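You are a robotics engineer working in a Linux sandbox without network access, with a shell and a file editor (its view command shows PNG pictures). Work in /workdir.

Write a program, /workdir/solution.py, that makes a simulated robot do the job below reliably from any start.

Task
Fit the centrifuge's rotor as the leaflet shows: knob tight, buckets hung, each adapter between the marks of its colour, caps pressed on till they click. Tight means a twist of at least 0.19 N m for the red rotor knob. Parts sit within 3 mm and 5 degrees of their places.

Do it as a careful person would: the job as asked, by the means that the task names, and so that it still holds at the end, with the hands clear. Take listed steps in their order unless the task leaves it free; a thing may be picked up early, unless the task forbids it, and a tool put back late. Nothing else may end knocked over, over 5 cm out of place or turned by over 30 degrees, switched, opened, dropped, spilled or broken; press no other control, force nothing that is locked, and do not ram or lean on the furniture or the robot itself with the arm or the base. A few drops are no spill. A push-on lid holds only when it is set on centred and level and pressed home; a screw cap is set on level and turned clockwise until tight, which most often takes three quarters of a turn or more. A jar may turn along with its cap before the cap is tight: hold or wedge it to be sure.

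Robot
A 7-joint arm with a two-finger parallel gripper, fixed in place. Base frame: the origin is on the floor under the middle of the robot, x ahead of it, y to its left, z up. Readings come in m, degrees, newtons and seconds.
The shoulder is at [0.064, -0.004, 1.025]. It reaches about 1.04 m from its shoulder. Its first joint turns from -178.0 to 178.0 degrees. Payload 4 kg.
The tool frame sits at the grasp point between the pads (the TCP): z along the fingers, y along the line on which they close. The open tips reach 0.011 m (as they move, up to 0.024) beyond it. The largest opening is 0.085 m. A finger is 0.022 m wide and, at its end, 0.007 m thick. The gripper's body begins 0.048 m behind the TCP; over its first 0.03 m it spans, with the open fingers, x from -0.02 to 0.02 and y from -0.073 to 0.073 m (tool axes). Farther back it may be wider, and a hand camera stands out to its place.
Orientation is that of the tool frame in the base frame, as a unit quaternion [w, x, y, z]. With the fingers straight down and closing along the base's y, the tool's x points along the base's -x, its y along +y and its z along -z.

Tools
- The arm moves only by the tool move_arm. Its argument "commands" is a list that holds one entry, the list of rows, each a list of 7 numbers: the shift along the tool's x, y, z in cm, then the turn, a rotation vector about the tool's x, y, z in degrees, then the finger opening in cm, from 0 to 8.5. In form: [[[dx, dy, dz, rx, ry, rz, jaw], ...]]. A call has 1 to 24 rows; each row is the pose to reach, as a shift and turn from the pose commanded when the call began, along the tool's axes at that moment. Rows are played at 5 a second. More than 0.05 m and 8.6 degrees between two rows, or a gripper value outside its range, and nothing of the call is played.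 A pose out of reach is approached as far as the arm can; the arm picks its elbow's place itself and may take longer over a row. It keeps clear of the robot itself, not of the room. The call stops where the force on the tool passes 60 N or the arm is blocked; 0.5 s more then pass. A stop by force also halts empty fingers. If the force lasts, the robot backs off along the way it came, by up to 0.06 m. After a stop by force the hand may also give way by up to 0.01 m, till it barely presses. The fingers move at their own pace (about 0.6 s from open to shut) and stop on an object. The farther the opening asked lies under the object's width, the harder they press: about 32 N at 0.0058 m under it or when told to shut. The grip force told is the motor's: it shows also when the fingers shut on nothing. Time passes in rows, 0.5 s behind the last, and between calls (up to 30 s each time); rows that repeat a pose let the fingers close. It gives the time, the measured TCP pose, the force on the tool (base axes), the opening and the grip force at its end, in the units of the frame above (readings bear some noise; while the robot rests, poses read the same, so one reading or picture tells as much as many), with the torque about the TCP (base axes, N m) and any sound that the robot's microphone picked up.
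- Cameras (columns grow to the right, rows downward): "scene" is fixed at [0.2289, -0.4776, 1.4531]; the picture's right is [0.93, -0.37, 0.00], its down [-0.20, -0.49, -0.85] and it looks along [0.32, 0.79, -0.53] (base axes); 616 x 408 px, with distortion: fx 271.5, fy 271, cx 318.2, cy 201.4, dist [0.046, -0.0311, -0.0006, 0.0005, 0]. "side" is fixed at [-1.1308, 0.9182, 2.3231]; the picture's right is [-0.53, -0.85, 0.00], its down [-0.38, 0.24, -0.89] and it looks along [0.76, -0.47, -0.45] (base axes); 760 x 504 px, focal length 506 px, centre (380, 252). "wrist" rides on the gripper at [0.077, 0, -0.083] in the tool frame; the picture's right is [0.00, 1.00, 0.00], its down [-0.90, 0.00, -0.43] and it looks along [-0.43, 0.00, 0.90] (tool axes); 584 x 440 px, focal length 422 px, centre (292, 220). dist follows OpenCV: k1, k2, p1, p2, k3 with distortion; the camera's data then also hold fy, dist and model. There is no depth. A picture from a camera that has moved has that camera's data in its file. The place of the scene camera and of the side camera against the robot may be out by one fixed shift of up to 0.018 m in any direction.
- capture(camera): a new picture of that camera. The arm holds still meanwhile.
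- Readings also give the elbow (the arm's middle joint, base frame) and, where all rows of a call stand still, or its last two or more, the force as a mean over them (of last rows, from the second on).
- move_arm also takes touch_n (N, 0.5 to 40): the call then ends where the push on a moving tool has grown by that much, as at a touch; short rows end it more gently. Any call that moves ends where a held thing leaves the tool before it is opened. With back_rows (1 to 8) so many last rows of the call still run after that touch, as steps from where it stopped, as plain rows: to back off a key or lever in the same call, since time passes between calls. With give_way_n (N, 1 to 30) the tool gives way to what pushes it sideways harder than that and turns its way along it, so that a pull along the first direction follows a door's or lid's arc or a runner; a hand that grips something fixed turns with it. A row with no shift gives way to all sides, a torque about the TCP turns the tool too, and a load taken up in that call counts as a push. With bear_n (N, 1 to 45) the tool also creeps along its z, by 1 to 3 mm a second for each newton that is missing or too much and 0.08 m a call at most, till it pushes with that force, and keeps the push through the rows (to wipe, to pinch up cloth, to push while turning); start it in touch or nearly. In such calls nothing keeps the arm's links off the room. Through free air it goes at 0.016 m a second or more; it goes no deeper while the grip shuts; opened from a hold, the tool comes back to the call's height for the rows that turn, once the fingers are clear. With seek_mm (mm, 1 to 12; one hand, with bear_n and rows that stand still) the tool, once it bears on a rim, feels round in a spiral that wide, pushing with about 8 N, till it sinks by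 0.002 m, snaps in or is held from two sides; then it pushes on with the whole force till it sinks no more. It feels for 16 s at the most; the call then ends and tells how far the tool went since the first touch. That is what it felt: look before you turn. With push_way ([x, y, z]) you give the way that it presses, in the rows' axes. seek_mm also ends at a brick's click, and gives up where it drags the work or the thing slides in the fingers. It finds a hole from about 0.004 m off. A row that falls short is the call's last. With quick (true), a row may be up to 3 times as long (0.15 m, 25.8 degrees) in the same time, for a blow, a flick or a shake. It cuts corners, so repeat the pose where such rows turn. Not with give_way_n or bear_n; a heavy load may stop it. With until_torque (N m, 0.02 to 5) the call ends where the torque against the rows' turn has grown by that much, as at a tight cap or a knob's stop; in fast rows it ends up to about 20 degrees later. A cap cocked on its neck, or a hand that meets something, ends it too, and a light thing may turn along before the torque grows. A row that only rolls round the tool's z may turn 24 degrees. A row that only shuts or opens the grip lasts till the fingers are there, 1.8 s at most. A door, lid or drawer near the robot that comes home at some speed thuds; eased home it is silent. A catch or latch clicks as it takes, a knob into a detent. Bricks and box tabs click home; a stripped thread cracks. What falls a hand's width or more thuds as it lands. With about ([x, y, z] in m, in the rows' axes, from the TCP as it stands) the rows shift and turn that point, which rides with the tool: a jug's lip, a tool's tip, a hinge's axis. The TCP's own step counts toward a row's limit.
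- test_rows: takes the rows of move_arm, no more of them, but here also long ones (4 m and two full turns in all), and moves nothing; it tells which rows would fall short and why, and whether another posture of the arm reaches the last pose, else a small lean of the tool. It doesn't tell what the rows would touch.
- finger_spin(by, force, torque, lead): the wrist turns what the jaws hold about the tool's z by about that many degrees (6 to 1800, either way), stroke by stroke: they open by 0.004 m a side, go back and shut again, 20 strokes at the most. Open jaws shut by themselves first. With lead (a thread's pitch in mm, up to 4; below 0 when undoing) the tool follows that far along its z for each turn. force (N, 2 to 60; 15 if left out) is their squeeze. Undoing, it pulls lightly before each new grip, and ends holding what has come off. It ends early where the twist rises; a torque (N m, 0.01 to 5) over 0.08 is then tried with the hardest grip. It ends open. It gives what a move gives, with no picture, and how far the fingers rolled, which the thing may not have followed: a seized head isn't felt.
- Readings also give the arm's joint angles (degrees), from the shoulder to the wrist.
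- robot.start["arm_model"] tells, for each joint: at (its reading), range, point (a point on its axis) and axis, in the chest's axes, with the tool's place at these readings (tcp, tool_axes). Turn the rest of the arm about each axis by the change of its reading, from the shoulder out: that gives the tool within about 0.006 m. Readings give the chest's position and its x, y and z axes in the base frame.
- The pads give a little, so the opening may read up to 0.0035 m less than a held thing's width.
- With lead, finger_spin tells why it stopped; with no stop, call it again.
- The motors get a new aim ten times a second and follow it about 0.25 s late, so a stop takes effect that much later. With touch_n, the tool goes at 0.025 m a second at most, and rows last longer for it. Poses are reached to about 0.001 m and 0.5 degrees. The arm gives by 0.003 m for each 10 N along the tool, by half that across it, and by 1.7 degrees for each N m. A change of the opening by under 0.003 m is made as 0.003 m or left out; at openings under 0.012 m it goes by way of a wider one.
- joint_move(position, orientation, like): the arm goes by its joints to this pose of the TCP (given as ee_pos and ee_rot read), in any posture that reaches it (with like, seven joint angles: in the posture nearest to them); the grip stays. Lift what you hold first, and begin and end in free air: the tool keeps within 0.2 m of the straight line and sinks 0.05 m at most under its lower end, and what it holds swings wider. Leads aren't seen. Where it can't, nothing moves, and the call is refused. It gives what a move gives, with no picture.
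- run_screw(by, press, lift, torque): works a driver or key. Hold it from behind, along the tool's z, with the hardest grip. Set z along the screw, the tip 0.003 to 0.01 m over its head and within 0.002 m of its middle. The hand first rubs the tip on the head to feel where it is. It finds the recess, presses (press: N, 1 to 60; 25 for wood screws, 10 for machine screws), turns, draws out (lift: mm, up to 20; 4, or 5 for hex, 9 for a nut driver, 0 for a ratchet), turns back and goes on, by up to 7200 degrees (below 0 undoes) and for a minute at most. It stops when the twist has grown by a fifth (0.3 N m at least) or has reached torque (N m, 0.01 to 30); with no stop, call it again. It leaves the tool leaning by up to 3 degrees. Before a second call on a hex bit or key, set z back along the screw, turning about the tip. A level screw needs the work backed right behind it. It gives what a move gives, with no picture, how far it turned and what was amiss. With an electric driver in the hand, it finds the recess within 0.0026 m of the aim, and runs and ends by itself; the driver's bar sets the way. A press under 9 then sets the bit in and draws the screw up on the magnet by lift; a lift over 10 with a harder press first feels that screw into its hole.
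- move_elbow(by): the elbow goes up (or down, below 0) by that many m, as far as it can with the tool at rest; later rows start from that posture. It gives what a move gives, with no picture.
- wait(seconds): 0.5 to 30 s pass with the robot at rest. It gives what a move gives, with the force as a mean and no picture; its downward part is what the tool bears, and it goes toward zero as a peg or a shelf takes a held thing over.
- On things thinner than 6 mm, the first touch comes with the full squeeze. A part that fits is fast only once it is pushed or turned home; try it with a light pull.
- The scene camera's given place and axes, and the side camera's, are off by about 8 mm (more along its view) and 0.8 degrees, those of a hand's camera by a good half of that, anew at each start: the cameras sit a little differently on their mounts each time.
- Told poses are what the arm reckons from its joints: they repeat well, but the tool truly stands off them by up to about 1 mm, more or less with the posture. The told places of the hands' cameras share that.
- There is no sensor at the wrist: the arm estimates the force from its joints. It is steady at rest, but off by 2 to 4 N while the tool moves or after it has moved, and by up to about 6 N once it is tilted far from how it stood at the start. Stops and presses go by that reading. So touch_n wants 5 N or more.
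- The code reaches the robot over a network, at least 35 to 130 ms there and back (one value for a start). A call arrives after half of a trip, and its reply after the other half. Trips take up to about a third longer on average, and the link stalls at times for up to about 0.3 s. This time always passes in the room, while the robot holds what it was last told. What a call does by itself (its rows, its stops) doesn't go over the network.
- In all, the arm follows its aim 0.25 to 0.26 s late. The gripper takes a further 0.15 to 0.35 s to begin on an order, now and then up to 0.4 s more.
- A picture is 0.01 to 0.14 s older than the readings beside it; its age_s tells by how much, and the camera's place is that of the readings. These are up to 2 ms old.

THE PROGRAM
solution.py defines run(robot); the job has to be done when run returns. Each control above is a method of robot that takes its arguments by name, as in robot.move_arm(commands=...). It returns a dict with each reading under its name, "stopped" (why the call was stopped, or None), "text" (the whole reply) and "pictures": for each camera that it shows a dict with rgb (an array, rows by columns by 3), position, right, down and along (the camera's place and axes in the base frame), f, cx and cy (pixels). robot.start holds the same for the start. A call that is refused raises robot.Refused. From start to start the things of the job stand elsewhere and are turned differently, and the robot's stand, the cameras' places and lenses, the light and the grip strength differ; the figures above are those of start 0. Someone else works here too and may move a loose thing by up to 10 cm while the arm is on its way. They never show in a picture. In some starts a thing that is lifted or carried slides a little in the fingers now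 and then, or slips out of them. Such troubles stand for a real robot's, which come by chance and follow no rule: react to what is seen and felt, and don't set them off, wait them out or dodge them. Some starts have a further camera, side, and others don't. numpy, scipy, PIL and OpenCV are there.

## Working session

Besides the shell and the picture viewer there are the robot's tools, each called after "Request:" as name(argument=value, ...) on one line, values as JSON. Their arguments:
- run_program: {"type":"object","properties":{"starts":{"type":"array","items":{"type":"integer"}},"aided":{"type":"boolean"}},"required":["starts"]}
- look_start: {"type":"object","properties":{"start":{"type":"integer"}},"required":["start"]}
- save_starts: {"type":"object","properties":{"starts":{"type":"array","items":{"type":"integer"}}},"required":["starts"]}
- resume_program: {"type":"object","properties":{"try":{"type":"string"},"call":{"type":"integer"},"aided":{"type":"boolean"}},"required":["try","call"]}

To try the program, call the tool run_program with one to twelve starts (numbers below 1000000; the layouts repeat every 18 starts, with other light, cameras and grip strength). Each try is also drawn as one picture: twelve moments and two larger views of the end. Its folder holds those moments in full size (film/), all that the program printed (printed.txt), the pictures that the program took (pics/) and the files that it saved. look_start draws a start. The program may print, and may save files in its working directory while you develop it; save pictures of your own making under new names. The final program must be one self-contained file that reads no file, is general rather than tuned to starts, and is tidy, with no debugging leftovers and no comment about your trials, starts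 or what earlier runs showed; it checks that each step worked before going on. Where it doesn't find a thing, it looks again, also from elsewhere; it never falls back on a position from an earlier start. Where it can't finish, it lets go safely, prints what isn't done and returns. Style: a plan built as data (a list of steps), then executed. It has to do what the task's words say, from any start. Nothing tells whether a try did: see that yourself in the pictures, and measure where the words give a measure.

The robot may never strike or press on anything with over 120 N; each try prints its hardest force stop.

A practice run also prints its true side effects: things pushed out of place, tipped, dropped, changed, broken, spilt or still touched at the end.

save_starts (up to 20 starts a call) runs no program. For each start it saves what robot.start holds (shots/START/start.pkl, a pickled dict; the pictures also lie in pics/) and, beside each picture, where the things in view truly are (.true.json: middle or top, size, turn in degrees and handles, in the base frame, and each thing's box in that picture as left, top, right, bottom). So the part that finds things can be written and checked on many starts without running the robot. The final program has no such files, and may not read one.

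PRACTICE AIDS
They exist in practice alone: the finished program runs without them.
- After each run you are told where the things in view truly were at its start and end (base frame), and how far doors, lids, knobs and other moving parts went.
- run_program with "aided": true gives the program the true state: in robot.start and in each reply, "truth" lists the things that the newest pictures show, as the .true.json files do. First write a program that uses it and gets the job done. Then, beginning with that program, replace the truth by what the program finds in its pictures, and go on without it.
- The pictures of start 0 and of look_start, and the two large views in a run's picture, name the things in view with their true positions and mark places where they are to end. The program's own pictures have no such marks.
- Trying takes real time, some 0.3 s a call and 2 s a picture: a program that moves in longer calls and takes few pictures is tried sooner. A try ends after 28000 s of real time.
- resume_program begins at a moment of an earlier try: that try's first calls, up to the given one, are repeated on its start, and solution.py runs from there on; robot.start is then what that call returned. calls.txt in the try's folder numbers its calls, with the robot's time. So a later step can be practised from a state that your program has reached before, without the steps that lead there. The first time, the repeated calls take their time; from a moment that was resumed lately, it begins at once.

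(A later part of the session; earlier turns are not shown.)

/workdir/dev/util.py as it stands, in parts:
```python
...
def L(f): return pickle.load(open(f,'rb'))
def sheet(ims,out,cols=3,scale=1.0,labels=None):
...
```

```bash
cd /workdir && ls && ls dev runs v | head -150 && cat dev/base.py
```

```text
dev
pics
runs
shots
solution.py
start0
v
dev:
ba.py
ba2.py
base.py
e1.py
e2.py
e3.py
e4.py
e5.py
e6.py
meas.py
meas2.py
meas3.py
meas4.py
util.py
x0.npy

runs:
002_start0
003_start0
004_start0
005_start0
006_start0
007_start0
008_start1
008_start2
008_start3
008_start4
008_start5
008_start6

v:
a.png
b.png
c.png
scene0.png
scene1.png
scene2.png
import pickle
import numpy as np
import cv2
from scipy.spatial.transform import Rotation as Rot

CAM_P = np.array([0.077, 0, -0.083])
CAM_A = np.array([-0.4313, 0, 0.9022])

def qR(q):
    return Rot.from_quat([q[1], q[2], q[3], q[0]]).as_matrix()

def down(yaw, pitch=0.0):
    """Fingers down, camera looking towards yaw; pitch>0 raises the look."""
    R0 = np.diag([-1.0, 1.0, -1.0])
    return Rot.from_euler('z', yaw, degrees=True).as_matrix() @ Rot.from_euler('y', -pitch, degrees=True).as_matrix() @ R0

class Arm:
    def __init__(s, robot):
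        s.r = robot; s.last = robot.start; s.sync(); s.jaw = min(8.5, robot.start['grip_width']*100); s.n = 0
        if robot.start['gripper_force'] > 5: s.jaw = 0
    def sync(s):
        s.p = np.array(s.last['ee_pos']); s.R = qR(s.last['ee_rot'])
    @property
    def pos(s): return np.array(s.last['ee_pos'])
    @property
    def rot(s): return qR(s.last['ee_rot'])
    def show(s, tag=''):
        r = s.last
        print(tag, 't', r['t'], 'pos', r['ee_pos'], 'err', np.round((s.pos-s.p)*1000, 1), np.round(np.degrees(Rot.from_matrix(s.rot@s.R.T).as_rotvec()), 2), 'F', r['force'], 'M', r['moment'], 'w', r['grip_width'], r['gripper_force'], 'stop', r['stopped'], r.get('sound', ''))
    def rows(s, poses, **kw):
        rows = []
        for p, R, j in poses:
            rows.append([float(x) for x in list(s.R.T@(p-s.p)*100)+list(np.degrees(Rot.from_matrix(s.R.T@R).as_rotvec()))+[j]])
        s.last = s.r.move_arm(commands=[rows], **kw)
        s.p, s.R, s.jaw = poses[-1]
        if s.last['stopped'] or 'bear_n' in kw:
            s.show('STOP'); s.sync()
        return s.last
    def go(s, p=None, R=None, jaw=None, step=0.04, ang=8.0, hold=0, **kw):
        p = s.p.copy() if p is None else np.array(p, float); R = s.R.copy() if R is None else R; jaw = s.jaw if jaw is None else jaw
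        rv = Rot.from_matrix(s.R.T@R).as_rotvec()
        n = max(1, int(np.ceil(max(np.linalg.norm(p-s.p)/step, np.degrees(np.linalg.norm(rv))/ang))))
        P = [(s.p+(p-s.p)*k/n, s.R@Rot.from_rotvec(rv*k/n).as_matrix(), jaw) for k in range(1, n+1)]
        P += [P[-1]]*hold
        for i in range(0, len(P), 24):
            if s.rows(P[i:i+24], **kw)['stopped']: break
        return s.last
    def view(s, target, dist, yaw, pitch=0):
        R = down(yaw, pitch)
        return np.array(target)-R@(CAM_P+CAM_A*dist), R
    def snap(s, name, cam='wrist'):
        r = s.r.capture(camera=cam)
        d = dict(r['pictures'][cam]); d['ee_pos'] = s.last['ee_pos']; d['ee_rot'] = s.last['ee_rot']; d['truth'] = r.get('truth'); d['w'] = s.last['grip_width']; d['q'] = s.last['joint angles']; d['cp'] = s.p; d['cR'] = s.R
        pickle.dump(d, open(f'{s.n:03d}_{name}.pkl', 'wb')); s.n += 1
        return r

class Kin:
    def __init__(s, start):
        m = start['arm_model']
        C = np.array(start['chest axes']).T; o = np.array(start['chest position'])
        s.at = np.radians(m['at']); s.lim = np.radians(m['range'])
        s.pt = np.array(m['point'])@C.T+o; s.ax = np.array(m['axis'])@C.T
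        s.ax /= np.linalg.norm(s.ax, axis=1)[:, None]
        s.tcp = C@m['tcp']+o; s.R0 = C@np.array(m['tool_axes']).T
    def fk(s, q):
        R = np.eye(3); t = np.zeros(3); P = []; A = []
        T = Rot.from_rotvec(s.ax*(q-s.at)[:, None]).as_matrix()
        for i in range(7):
            P.append(R@s.pt[i]+t); A.append(R@s.ax[i])
            t = t+R@(s.pt[i]-T[i]@s.pt[i]); R = R@T[i]
        return R@s.tcp+t, R@s.R0, np.array(P), np.array(A)
    def ik(s, p, R):
        w = p-R[:, 2]*0.31-s.pt[0]
        az = np.arctan2(w[1], w[0]); yaw = np.arctan2(-R[0, 1], R[1, 1])
        q = np.array([az, 0.6, 0, 1.4, 0, 1.14, (yaw-az) % (2*np.pi)-np.pi])
        free = [0, 1, 3, 4, 5, 6]
        for it in range(40):
            pp, RR, P, A = s.fk(q)
            e = np.r_[p-pp, 0.3*Rot.from_matrix(R@RR.T).as_rotvec()]
            if np.linalg.norm(e) < 1e-4:
                q[6] = (q[6]+np.pi) % (2*np.pi)-np.pi
                return np.degrees(q)
            J = np.r_[np.cross(A, pp-P).T, 0.3*A.T][:, free]
            d = np.linalg.solve(J.T@J+1e-5*np.eye(6), J.T@e)
            q[free] += d*min(1, 0.4/np.abs(d).max())
        return None

def jmove(a, k, p, R):
    p = np.array(p, float)
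    q = k.ik(p, R)
    x, y, z, w = Rot.from_matrix(R).as_quat()
    a.last = a.r.joint_move(position=[float(v) for v in p], orientation=[float(v) for v in (w, x, y, z)], like=[float(v) for v in q])
    a.p, a.R = p, R
    a.show('J'); print('    ', np.round(q, 1), a.last['joint angles'])
    if a.last['stopped'] or np.linalg.norm(a.pos-p) > 0.003: a.sync()
    return a.last

def tr(r, name):
    for t in r['truth']:
        if name in t['name'] and 'yaw' in t and t['centre'][2] > 0.79: print('   TRUE', t['name'], t['centre'], t['yaw'], t['tilt'], t['foot_top_z'])
def extra(r):
    print('   TXT', [l for l in r['text'].split('\n') if l.split(':')[0] not in ('t','ee_pos','ee_rot','force','moment','grip_width','gripper_force','joint angles','elbow','chest position','chest axes')], [k for k in r if k not in ('t','ee_pos','ee_rot','force','moment','grip_width','gripper_force','joint angles','elbow','chest position','chest axes','stopped','text','truth','pictures')])
Z = np.array([0, 0, 1.0])
S = np.array([0.5243, 0.1637, 0])
```

```bash
cd /workdir && cat dev/util.py dev/ba2.py dev/e6.py
```

```text
import pickle,glob,numpy as np,cv2
from PIL import Image
def L(f): return pickle.load(open(f,'rb'))
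def sheet(ims,out,cols=3,scale=1.0,labels=None):
    ims=[cv2.resize(np.ascontiguousarray(i),None,fx=scale,fy=scale,interpolation=cv2.INTER_CUBIC if scale>=1 else cv2.INTER_AREA) for i in ims]
    h=max(i.shape[0] for i in ims); w=max(i.shape[1] for i in ims)
    rows=(len(ims)+cols-1)//cols
    W=np.zeros((rows*h,cols*w,3),np.uint8)
    for k,i in enumerate(ims):
        if i.ndim==2: i=np.dstack([i]*3)
        i=i.copy()
        if labels: cv2.putText(i,str(labels[k]),(4,14),0,0.5,(255,255,0),1)
        W[(k//cols)*h:(k//cols)*h+i.shape[0],(k%cols)*w:(k%cols)*w+i.shape[1]]=i
    Image.fromarray(W).save(out)
def gam(i,g=0.6): return (255*(i/255.)**g).astype(np.uint8)
from ba import *
from scipy.ndimage import map_coordinates
def cam(d,x):
    return d['position']+d['Rc']@x[:3], d['Rc']@Rot.from_rotvec(x[3:6]).as_matrix()
def proj(d,x,P):
    p,R=cam(d,x); c=(P-p)@R
    return c[...,:2]/c[...,2:]*d['f']+[d['cx']-.5,d['cy']-.5]
def edges(d,x,P,T,w=3):
    uv=proj(d,x,P); t=proj(d,x,P+T*1e-4)-uv; n=np.c_[t[:,1],-t[:,0]]; n/=np.linalg.norm(n,axis=1)[:,None]
    if 'sm' not in d: d['sm']=cv2.GaussianBlur(d['rgb'].astype(np.float32),(0,0),.7)
    s=np.arange(-w-.5,w+.51,.25)
    Q=uv[:,None]+n[:,None]*s[None,:,None]
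    I=cv2.remap(d['sm'],Q[...,0].astype(np.float32),Q[...,1].astype(np.float32),cv2.INTER_CUBIC)
    g=np.linalg.norm(I[:,4:]-I[:,:-4],axis=2); s=s[2:-2]
    k=np.clip(g.argmax(1),1,len(s)-2); i=np.arange(len(P))
    a,b,c=g[i,k-1],g[i,k],g[i,k+1]
    o=s[k]+.25*np.clip(.5*(a-c)/(a-2*b+c-1e-9),-1,1)
    ok=(uv[:,0]>5)&(uv[:,0]<579)&(uv[:,1]>5)&(uv[:,1]<435)&~((uv[:,1]>288)&(abs(uv[:,0]-292)>135))
    return uv+n*o[:,None],n,b*ok
def marks(g):
    r0,r1,y0,y1=g; P=[];T=[]
    for k in range(4):
        R=Rot.from_euler('z',90*k,degrees=True).as_matrix()
        for sg in (1,-1):
            for t in np.linspace(.15,.85,6):
                for y in (y0,y1): P.append(R@[r0+(r1-r0)*t,sg*y,0]);T.append(R[:,0])
            for t in (.35,.5,.65):
                for r in (r0,r1): P.append(R@[r,sg*(y0+(y1-y0)*t),0]);T.append(R[:,1])
    return np.array(P),np.array(T)
def world(x):
    P,T=marks(x[10:14]); R=Rot.from_euler('z',x[9]).as_matrix()
    return P@R.T+x[6:9],T@R.T
if __name__=='__main__':
    V=[D[i] for i in (1,12,13,14,15,16,17,18,19)]
    obs=[]
    for d in V:
        h=cv2.cvtColor(d['rgb'],cv2.COLOR_RGB2HSV); m=((h[...,1]>140)&(h[...,2]>110)).astype(np.uint8)
        n,lab,st,ce=cv2.connectedComponentsWithStats(m)
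        c=proj(d,np.zeros(6),np.array([.313,.303,.756]))
        ce=ce[(st[:,4]>20)&(st[:,4]<900)]; ce=ce[np.argsort(np.linalg.norm(ce-c,axis=1))[:8]]
        r=np.c_[(ce-[291.5,219.5])/d['f'],np.ones(8)]@d['Rc'].T; P=d['position']+r*((.756-d['position'][2])/r[:,2:])
        Q=P-P.mean(0); o=np.argsort((np.degrees(np.arctan2(Q[:,1],Q[:,0]))-81)%360); obs.append(ce[o]); P0=P[o]
    fun=lambda x:np.concatenate([(proj(d,x,x[6:].reshape(8,3))-o).ravel() for d,o in zip(V,obs)])
    s=least_squares(fun,np.r_[np.zeros(6),P0.ravel()]); x=s.x; print(x[:3]*1000,np.degrees(x[3:6]),np.std(s.fun)); P=x[6:].reshape(8,3); print(P.mean(0)*1000); print((P-P.mean(0))@Rot.from_euler('z',81,degrees=True).as_matrix()*1000)
    print(s.fun.reshape(-1,8,2).mean(1))
    x=np.r_[x[:6],P.mean(0),np.radians(81),.031,.049,.0235,.0295]
    for w in (3,2,1.5):
        P,T=world(x); E=[edges(d,x,P,T,w) for d in V]
        def fun(x):
            P,T=world(x)
            return np.concatenate([((proj(d,x,P)-e[0])*e[1]).sum(1)*(e[2]>5) for d,e in zip(V,E)])
        s=least_squares(fun,x,loss='soft_l1',f_scale=.3,x_scale=1e-3); x=s.x
        print(x[:3]*1000,np.degrees(x[3:6]),x[6:9]*1000,np.degrees(x[9]),x[10:]*1000,np.std(s.fun))
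    np.save('x0.npy',x)
def U(a): return np.array([np.cos(np.radians(a)), np.sin(np.radians(a)), 0])
def run(robot):
    a = Arm(robot); k = Kin(robot.start)
    sh = np.array([0.06, 0, 0])
    T = {}
    def upd(r):
        for t in r['truth']:
            if 'lid' in t['name']: T['lid'] = t
    upd(robot.start)
    for i, az in enumerate((65, 35, 5)):
        jmove(a, k, sh+U(az)*0.45+[0, 0, 1.22], down(az+180, -32)); upd(a.snap('survey'))
    if 'lid' not in T:
        jmove(a, k, sh+U(35)*0.45+[0, 0, 1.22], down(215, -60)); upd(a.snap('lid'))
    lid = T['lid']
    f = np.array(lid['handles'][0])-lid['pivot']; f[2] = 0; f /= np.linalg.norm(f)
    c = np.array(lid['pivot'])-0.137*f; fy = np.degrees(np.arctan2(f[1], f[0])); l = np.array([-f[1], f[0], 0]); c[2] = 0
    for y, z, pt in [(180, 1.05, -25), (270, 0.95, 0), (90, 0.95, 0)]:
        jmove(a, k, c+[0, 0, z], down(fy+y, pt)); r = a.snap('spin')
    a.go(a.p+Z*0.1)
    def near(r, name, p):
        L = [t for t in r['truth'] if t['name'].endswith(name)]
        return min(L, key=lambda t: np.linalg.norm(np.array(t['centre'])-p)) if L else None
    for s, names in ((0.3, ('rotor', 'knob', 'adapter')), (-0.27, ('bucket', 'cap'))):
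        if s > 0: jmove(a, k, c+l*s+[0, 0, 1.15], down(fy+180, -50)); r = a.snap('leaf')
        jmove(a, k, c+l*s+[0, 0, 1.1], down(fy+180, -28)); r0 = a.snap('side')
        for nm in names:
            L = [t for t in r0['truth'] if t['name'].endswith(nm) and np.hypot(t['centre'][0]-0.06, t['centre'][1]) < 0.66 and abs((t['centre']-c)@l) > 0.21]
            if not L: continue
            t = min(L, key=lambda t: (t['centre']-c)@f)
            p = np.array(t['centre'])*[1, 1, 0]
            oth = np.array([o['centre'] for o in r0['truth'] if o is not t])*[1, 1, 0]
            ys = [y for y in range(130, 231, 10) if (y-180)*s >= 0]
            y = fy+max(ys, key=lambda y: min(np.linalg.norm(oth-(p+g*0.04*U(fy+y+90)), axis=1).min() for g in (1, -1)))
            zg, jw = {'rotor': (0.780, 5.5), 'knob': (0.768, 5), 'adapter': (0.8375, 5.3), 'bucket': (0.8225, 6.4), 'cap': (0.766, 6.5)}[nm]
            jmove(a, k, p+Z*0.95, down(y)); t2 = near(a.snap('pre'+nm), nm, p+Z*0.76)
            if t2 is None or np.linalg.norm(np.array(t2['centre'])-t['centre']) > 0.002: print('MOVED early', t, t2); continue
            a.go(p+Z*(zg+0.05), jaw=jw); t2 = near(a.last, nm, p+Z*0.76)
            if t2 is None or np.linalg.norm(np.array(t2['centre'])-t['centre']) > 0.002: print('MOVED late', t, t2); a.go(p+Z*0.97); continue
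            a.go(p+Z*zg, step=0.015); a.go(jaw=0)
            def rel(tag, r):
                t2 = near(r, nm, a.pos)
                if t2: print('REL', nm, tag, np.round(a.rot.T@(t2['centre']-a.pos)*1000), round((t2['yaw']-np.degrees(np.arctan2(a.rot[1, 0], a.rot[0, 0]))) % 360), t2['tilt'], a.last['grip_width'], a.last['stopped'], a.last.get('heard'))
            rel('grip', a.last)
            a.go(p+Z*1.0, step=0.03); rel('lift', a.last)
            jmove(a, k, c+Z*1.0, down(fy+180)); rel('carry', a.snap('held'+nm))
            jmove(a, k, p+Z*1.0, down(y)); rel('back', a.last)
            a.go(p+Z*(zg+0.02)); rel('down', a.last); a.go(p+Z*(zg-0.003), step=0.004, touch_n=7); a.go(jaw=jw); a.go(p+Z*1.0)
```

```bash
cd /workdir && ls runs/008_start1 runs/008_start3 && cat > /tmp/s.py <<'E'
import sys; sys.path.insert(0,'/workdir/dev')
from util import *
fs=sorted(glob.glob('runs/008_start1/*.pkl'))[:9]
sheet([L(f)['rgb'] for f in fs],'v/a.png',3,1.0,[f.split('/')[-1] for f in fs])
fs=sorted(glob.glob('runs/008_start3/*.pkl'))[7:19]
sheet([L(f)['rgb'] for f in fs],'v/b.png',3,1.0,[f.split('/')[-1] for f in fs])
E
python /tmp/s.py
```

```text
runs/008_start1:
000_survey.pkl
001_survey.pkl
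002_survey.pkl
003_spin.pkl
004_spin.pkl
005_spin.pkl
006_leaf.pkl
007_side.pkl
008_prerotor.pkl
009_heldrotor.pkl
010_preknob.pkl
011_heldknob.pkl
012_preadapter.pkl
013_heldadapter.pkl
014_side.pkl
015_prebucket.pkl
016_heldbucket.pkl
017_precap.pkl
calls.txt
film
film.png
pics
printed.txt
solution.py

runs/008_start3:
000_survey.pkl
001_survey.pkl
002_survey.pkl
003_spin.pkl
004_spin.pkl
005_spin.pkl
006_leaf.pkl
007_side.pkl
008_prerotor.pkl
009_heldrotor.pkl
010_preknob.pkl
011_heldknob.pkl
012_preadapter.pkl
013_heldadapter.pkl
014_side.pkl
015_prebucket.pkl
016_heldbucket.pkl
017_precap.pkl
018_heldcap.pkl
calls.txt
film
film.png
pics
printed.txt
solution.py
```

View /workdir/v/a.png

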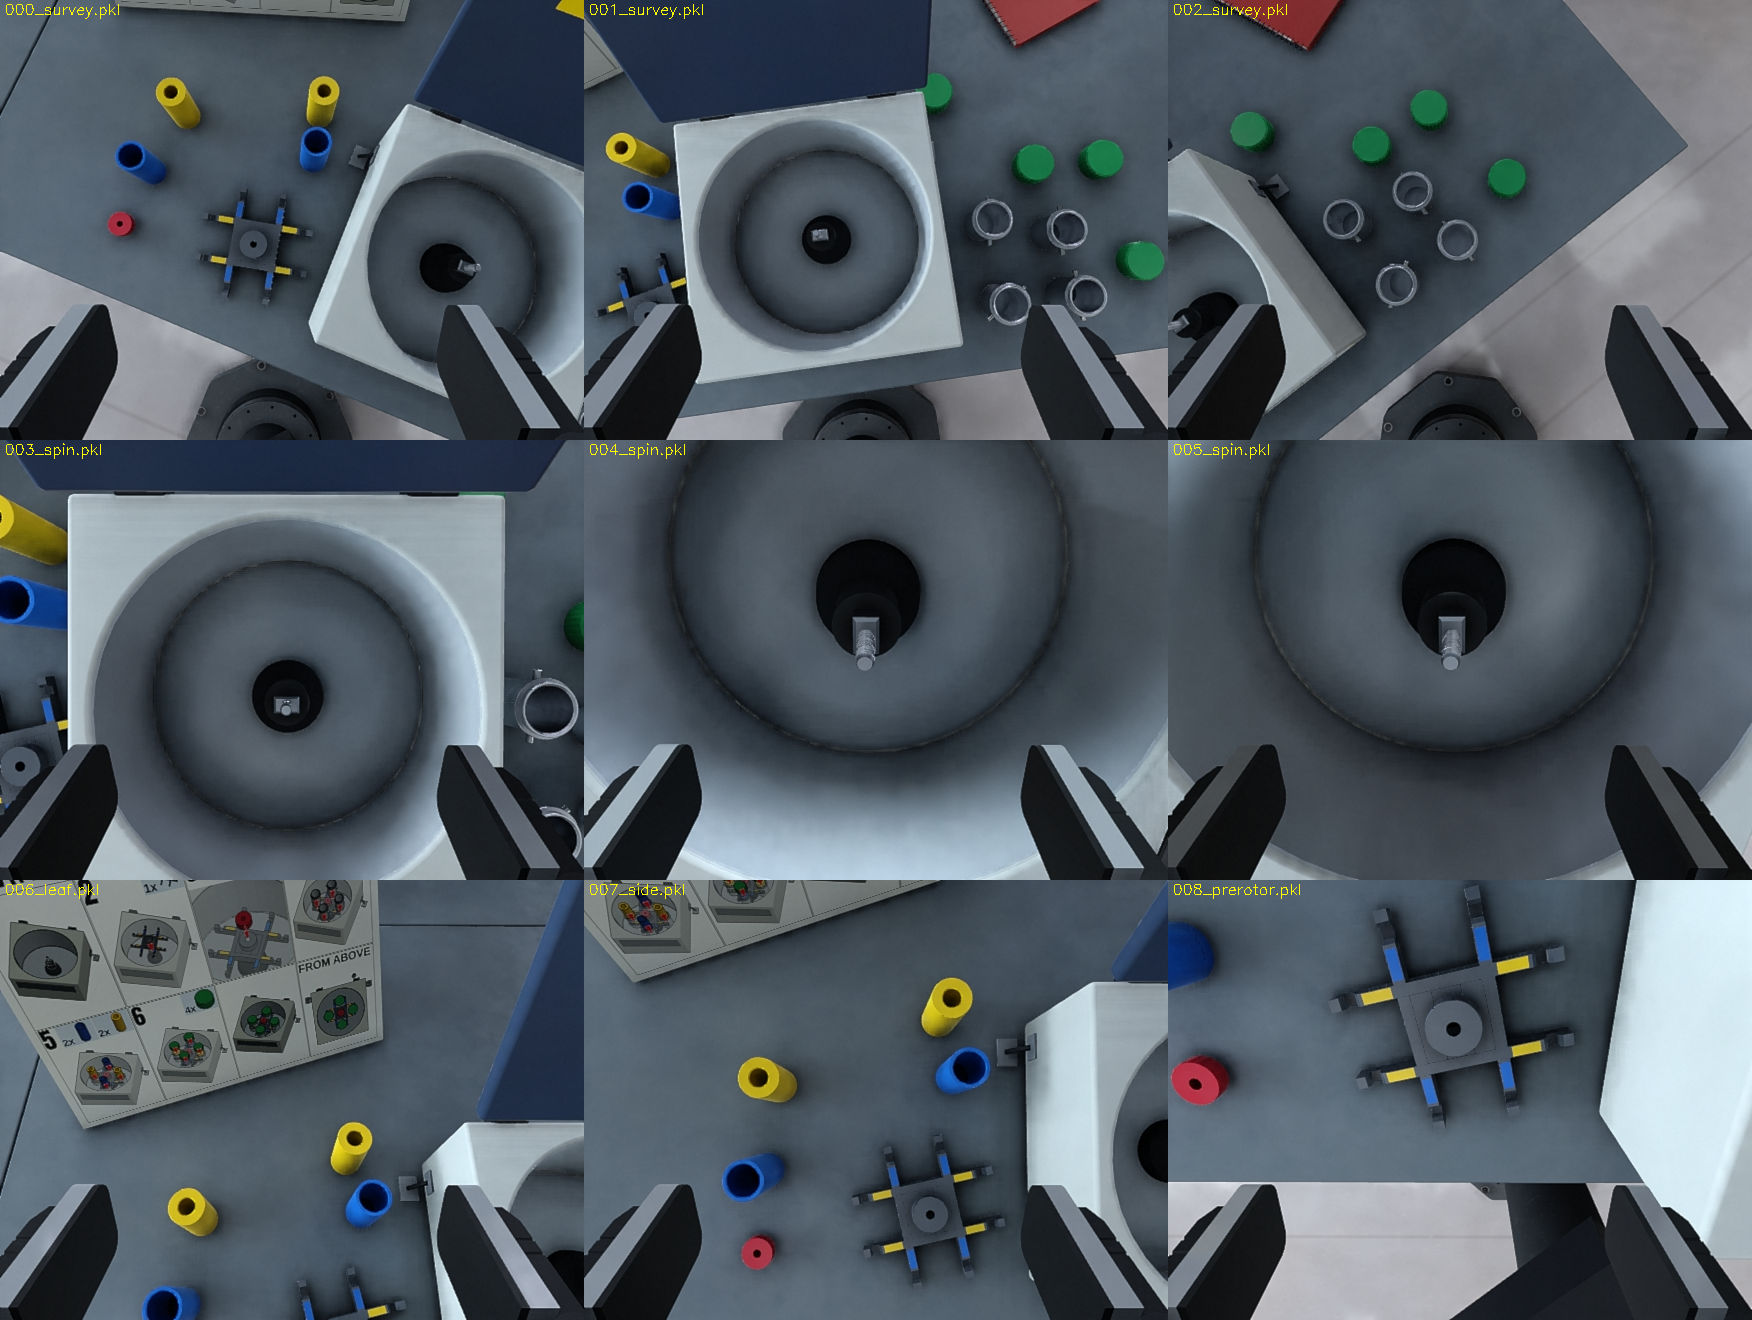

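View /workdir/v/b.png

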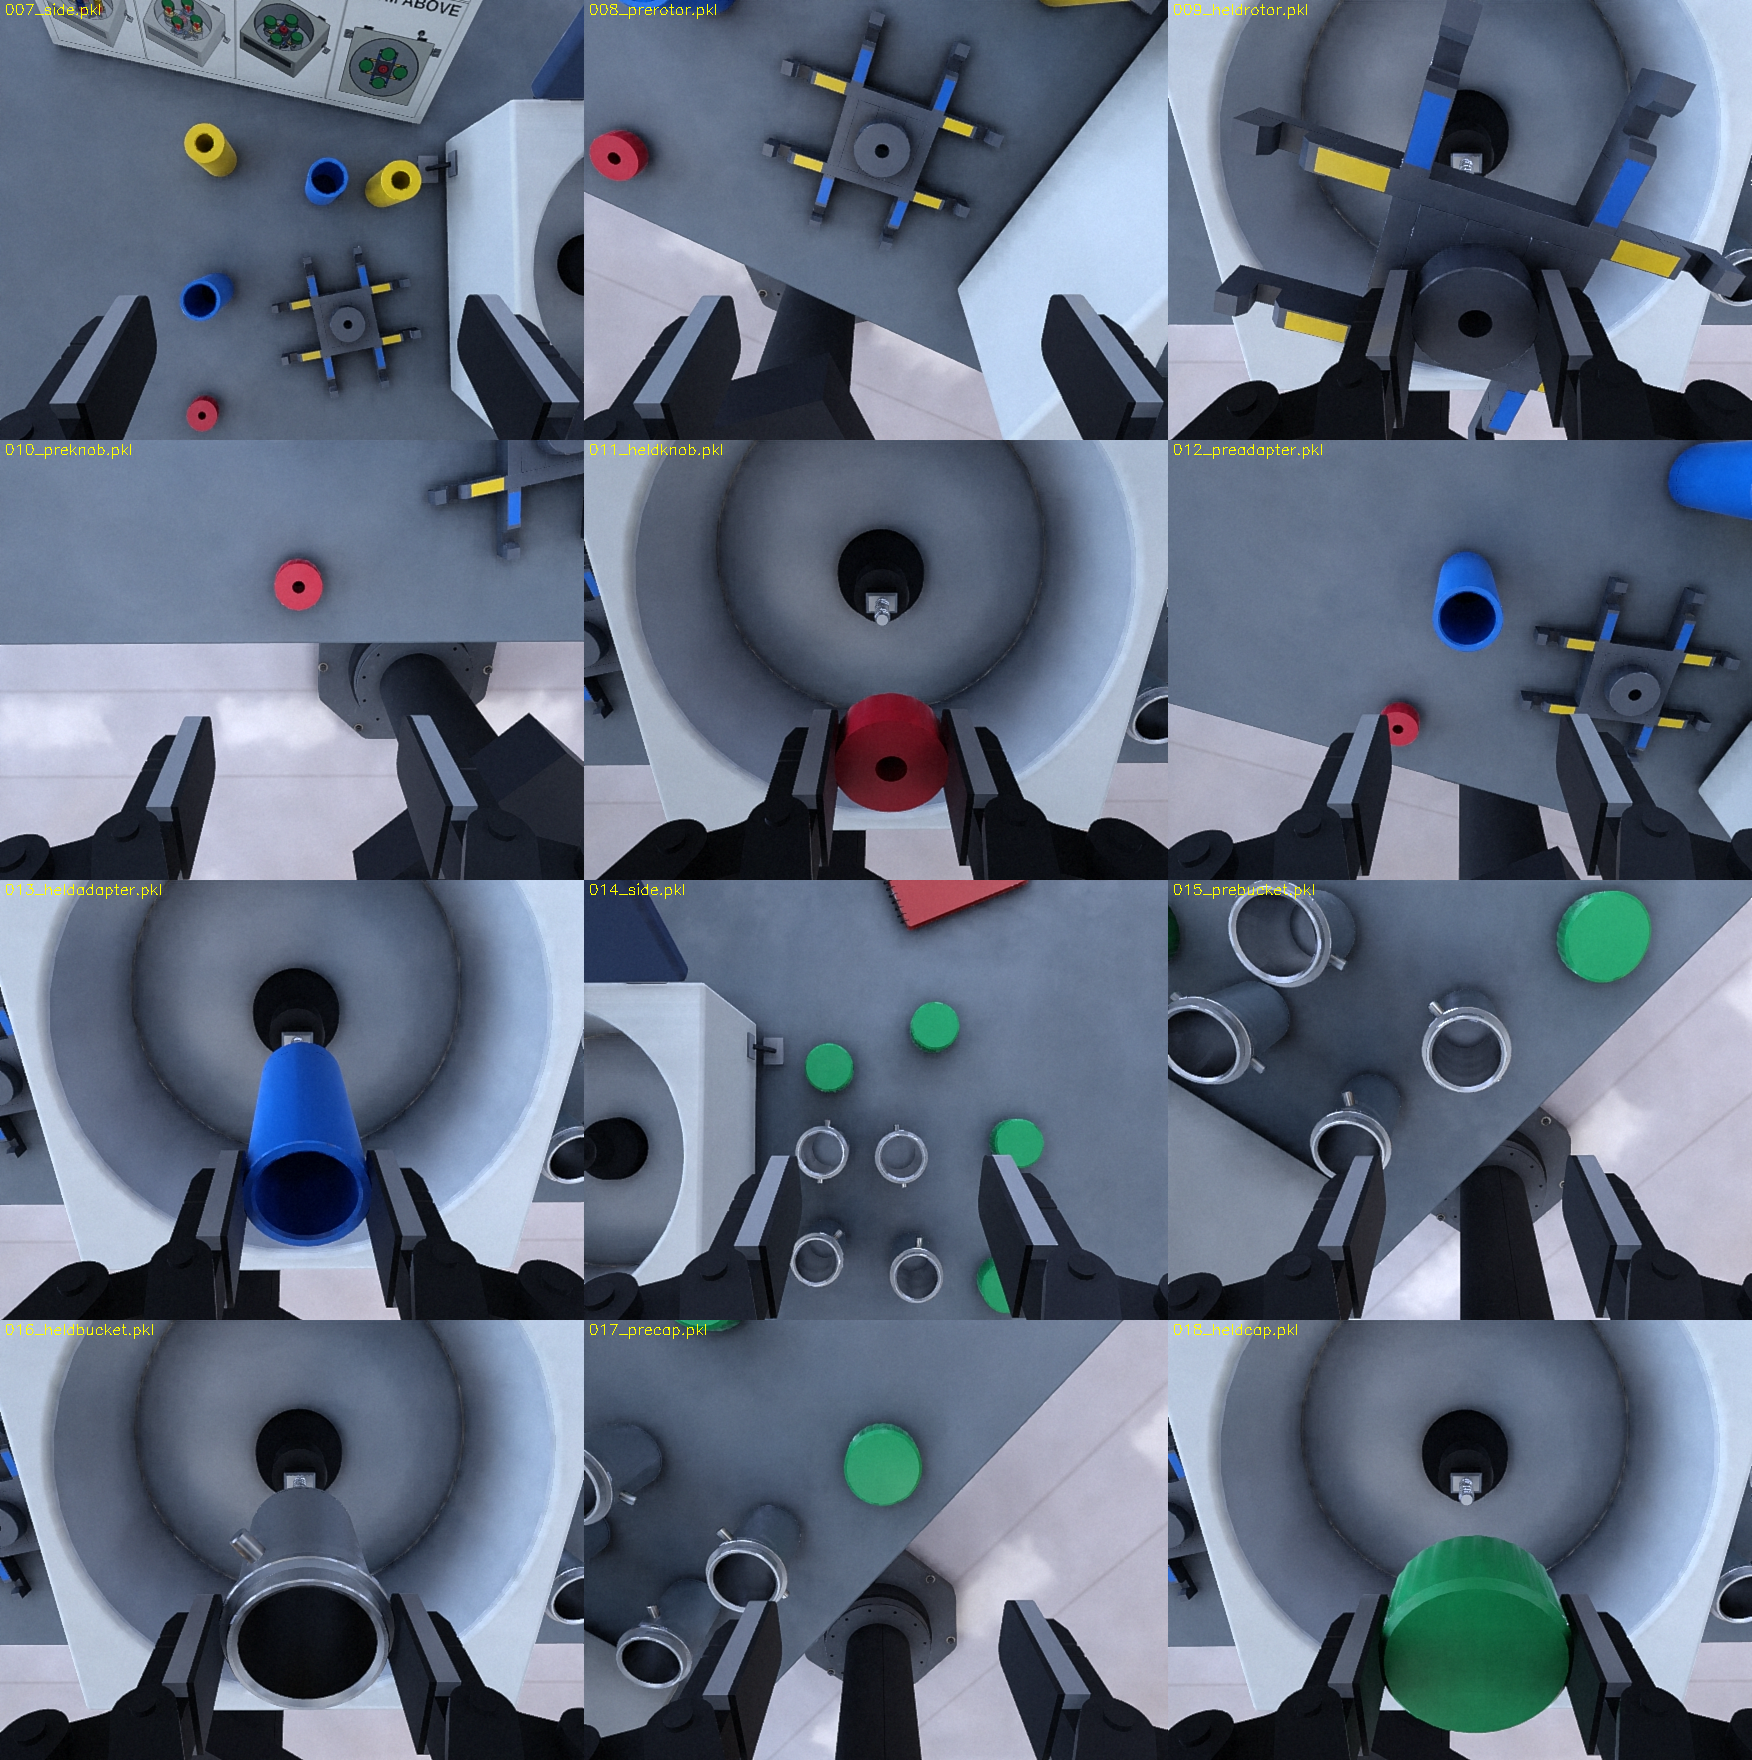

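```bash
cd /workdir && ls shots/0 shots/0/pics; python - <<'E'
import json,glob,collections,pickle
c=collections.Counter()
for s in range(18):
    for f in glob.glob(f'shots/{s}/pics/*.true.json'):
        for t in json.load(open(f)) if isinstance(json.load(open(f)),list) else json.load(open(f)).get('things',[]):
            c[t['name']]+=1
print(c)
f=glob.glob('shots/0/pics/*.true.json')[0]
print(open(f).read()[:1500])
d=pickle.load(open('shots/0/start.pkl','rb')); print(d.keys()); print(d['arm_model'])
print({k:(v if k!='rgb' else v.shape) for k,v in d['pictures']['wrist'].items()})
d=pickle.load(open('runs/008_start1/001_survey.pkl','rb'))
for t in d['truth']: print(t)
E
```

```text
shots/0:
pics
start.pkl

shots/0/pics:
000_scene.json
000_scene.png
000_scene.true.json
000_side.json
000_side.png
000_side.true.json
000_wrist.json
000_wrist.png
000_wrist.true.json
Counter({'rotor bucket': 180, 'green bucket cap': 180, 'blue tube adapter': 90, 'yellow tube adapter': 86, 'rotor': 45, 'red rotor knob': 45, 'swing-out centrifuge lid': 29})
{"time_s": 0.0, "things": [{"name": "rotor", "centre": [0.313, 0.303, 0.755], "size": [0.15, 0.15, 0.03], "yaw": 81.0, "tilt": 0, "foot_top_z": [0.74, 0.77]}, {"name": "rotor bucket", "centre": [0.55, -0.043, 0.778], "size": [0.05, 0.062, 0.076], "yaw": -59.0, "tilt": 0, "foot_top_z": [0.74, 0.816], "box": [272, 178, 327, 250]}, {"name": "yellow tube adapter", "centre": [0.486, 0.4, 0.783], "size": [0.037, 0.037, 0.086], "yaw": 22.0, "tilt": 0, "foot_top_z": [0.74, 0.826]}, {"name": "rotor bucket", "centre": [0.584, -0.119, 0.778], "size": [0.05, 0.062, 0.076], "yaw": -47.0, "tilt": 0, "foot_top_z": [0.74, 0.816], "box": [192, 208, 248, 281]}, {"name": "blue tube adapter", "centre": [0.531, 0.463, 0.783], "size": [0.037, 0.037, 0.086], "yaw":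 -49.0, "tilt": 0, "foot_top_z": [0.74, 0.826]}, {"name": "rotor bucket", "centre": [0.609, 0.023, 0.778], "size": [0.05, 0.062, 0.076], "yaw": -42.0, "tilt": 0, "foot_top_z": [0.74, 0.816], "box": [337, 234, 389, 302]}, {"name": "yellow tube adapter", "centre": [0.397, 0.509, 0.783], "size": [0.037, 0.037, 0.086], "yaw": -61.0, "tilt": 0, "foot_top_z": [0.74, 0.826]}, {"name": "rotor bucket", "centre": [0.672, -0.065, 0.778], "size": [0.05, 0.062, 0.076], "yaw": -42.0, "tilt": 0, "foot_top_z": [0.74, 0.816], "box": [252, 278, 301, 352]}, {"name": "blue tube adapter", "centre": [0.331, 0.541, 0.783], "size": [0.037, 0.037, 0.086], "yaw": -64.0, "tilt": 0, "foot_top_z": [0.74, 0.826]}, {"name": "red rotor knob", "centre": [0.212, 0.402, 0.
dict_keys(['stopped', 'text', 't', 'ee_pos', 'ee_rot', 'force', 'moment', 'grip_width', 'gripper_force', 'joint angles', 'elbow', 'chest position', 'chest axes', 'pictures', 'arm_model'])
{'at': [47.64, 33.87, 93.3, 89.59, -33.85, 92.17, -135.11], 'range': [[-175.0, 175.0], [-126.0, 126.0], [-175.0, 175.0], [2.0, 145.0], [-175.0, 175.0], [-117.0, 117.0], [-175.0, 175.0]], 'point': [[0.06, 0.0, -0.1284], [0.064, -0.0036, 0.0], [0.1477, 0.0787, 0.1747], [0.2305, 0.169, 0.3458], [0.3819, 0.0258, 0.3502], [0.4571, -0.0488, 0.3542], [0.4572, -0.0487, 0.1867]], 'axis': [[0.0, 0.0, 1.0], [-0.739, 0.6737, 0.0], [-0.3755, -0.4119, -0.8303], [0.601, 0.5737, -0.5564], [-0.7082, 0.705, -0.038], [0.7055, 0.7087, 0.0002], [-0.0002, -0.0001, 1.0]], 'slides': [False, False, False, False, False, False, False], 'tcp': [0.4573, -0.0487, 0.0447], 'tool_axes': [[-1.0, -0.0003, -0.0002], [-0.0003, 1.0, 0.0001], [0.0002, 0.0001, -1.0]]}
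{'position': array([ 0.3804, -0.0485,  1.1519]), 'right': array([ 3.e-04,  1.e+00, -7.e-04]), 'down': array([ 0.9022, -0.    ,  0.4313]), 'along': array([ 4.313e-01, -9.000e-04, -9.022e-01]), 'f': 422.2, 'cx': 292.0, 'cy': 220.0, 'age_s': 0.046, 'rgb': (440, 584, 3)}
{'name': 'rotor', 'centre': [0.232, 0.474, 0.755], 'size': [0.15, 0.15, 0.03], 'yaw': -34.0, 'tilt': 0, 'foot_top_z': [0.74, 0.77]}
{'name': 'rotor bucket', 'centre': [0.507, 0.113, 0.778], 'size': [0.05, 0.062, 0.076], 'yaw': 76.0, 'tilt': 0, 'foot_top_z': [0.74, 0.816]}
{'name': 'yellow tube adapter', 'centre': [0.392, 0.605, 0.783], 'size': [0.037, 0.037, 0.086], 'yaw': -60.0, 'tilt': 0, 'foot_top_z': [0.74, 0.826]}
{'name': 'rotor bucket', 'centre': [0.567, 0.044, 0.778], 'size': [0.05, 0.062, 0.076], 'yaw': -48.0, 'tilt': 0, 'foot_top_z': [0.74, 0.816]}
{'name': 'blue tube adapter', 'centre': [0.356, 0.551, 0.783], 'size': [0.037, 0.037, 0.086], 'yaw': -107.0, 'tilt': 0, 'foot_top_z': [0.74, 0.826]}
{'name': 'rotor bucket', 'centre': [0.581, 0.186, 0.778], 'size': [0.05, 0.062, 0.076], 'yaw': -53.0, 'tilt': 0, 'foot_top_z': [0.74, 0.816]}
{'name': 'yellow tube adapter', 'centre': [0.22, 0.682, 0.783], 'size': [0.037, 0.037, 0.086], 'yaw': -73.0, 'tilt': 0, 'foot_top_z': [0.74, 0.826]}
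{'name': 'rotor bucket', 'centre': [0.623, 0.105, 0.778], 'size': [0.05, 0.062, 0.076], 'yaw': -54.0, 'tilt': 0, 'foot_top_z': [0.74, 0.816]}
{'name': 'blue tube adapter', 'centre': [0.145, 0.629, 0.783], 'size': [0.037, 0.037, 0.086], 'yaw': -43.0, 'tilt': 0, 'foot_top_z': [0.74, 0.826]}
{'name': 'red rotor knob', 'centre': [0.081, 0.575, 0.75], 'size': [0.032, 0.032, 0.02], 'yaw': -58.0, 'tilt': 0, 'foot_top_z': [0.74, 0.76]}
{'name': 'green bucket cap', 'centre': [0.695, 0.343, 0.753], 'size': [0.051, 0.051, 0.026], 'yaw': 172.0, 'tilt': 0, 'foot_top_z': [0.74, 0.766]}
{'name': 'green bucket cap', 'centre': [0.69, 0.174, 0.753], 'size': [0.051, 0.051, 0.026], 'yaw': -83.0, 'tilt': 0, 'foot_top_z': [0.74, 0.766]}
{'name': 'green bucket cap', 'centre': [0.661, -0.015, 0.753], 'size': [0.051, 0.051, 0.026], 'yaw': -62.0, 'tilt': 0, 'foot_top_z': [0.74, 0.766]}
{'name': 'green bucket cap', 'centre': [0.749, 0.101, 0.753], 'size': [0.051, 0.051, 0.026], 'yaw': -16.0, 'tilt': 0, 'foot_top_z': [0.74, 0.766]}
{'name': 'swing-out centrifuge lid', 'centre': [0.581, 0.47, 1.038], 'handles': [[0.631, 0.517, 1.185]], 'moves': 'turns', 'axis': [-0.68, 0.73, 0.0], 'pivot': [0.544, 0.436, 0.909], 'now': 115.0, 'shut_open': [0.0, 115.0]}
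```

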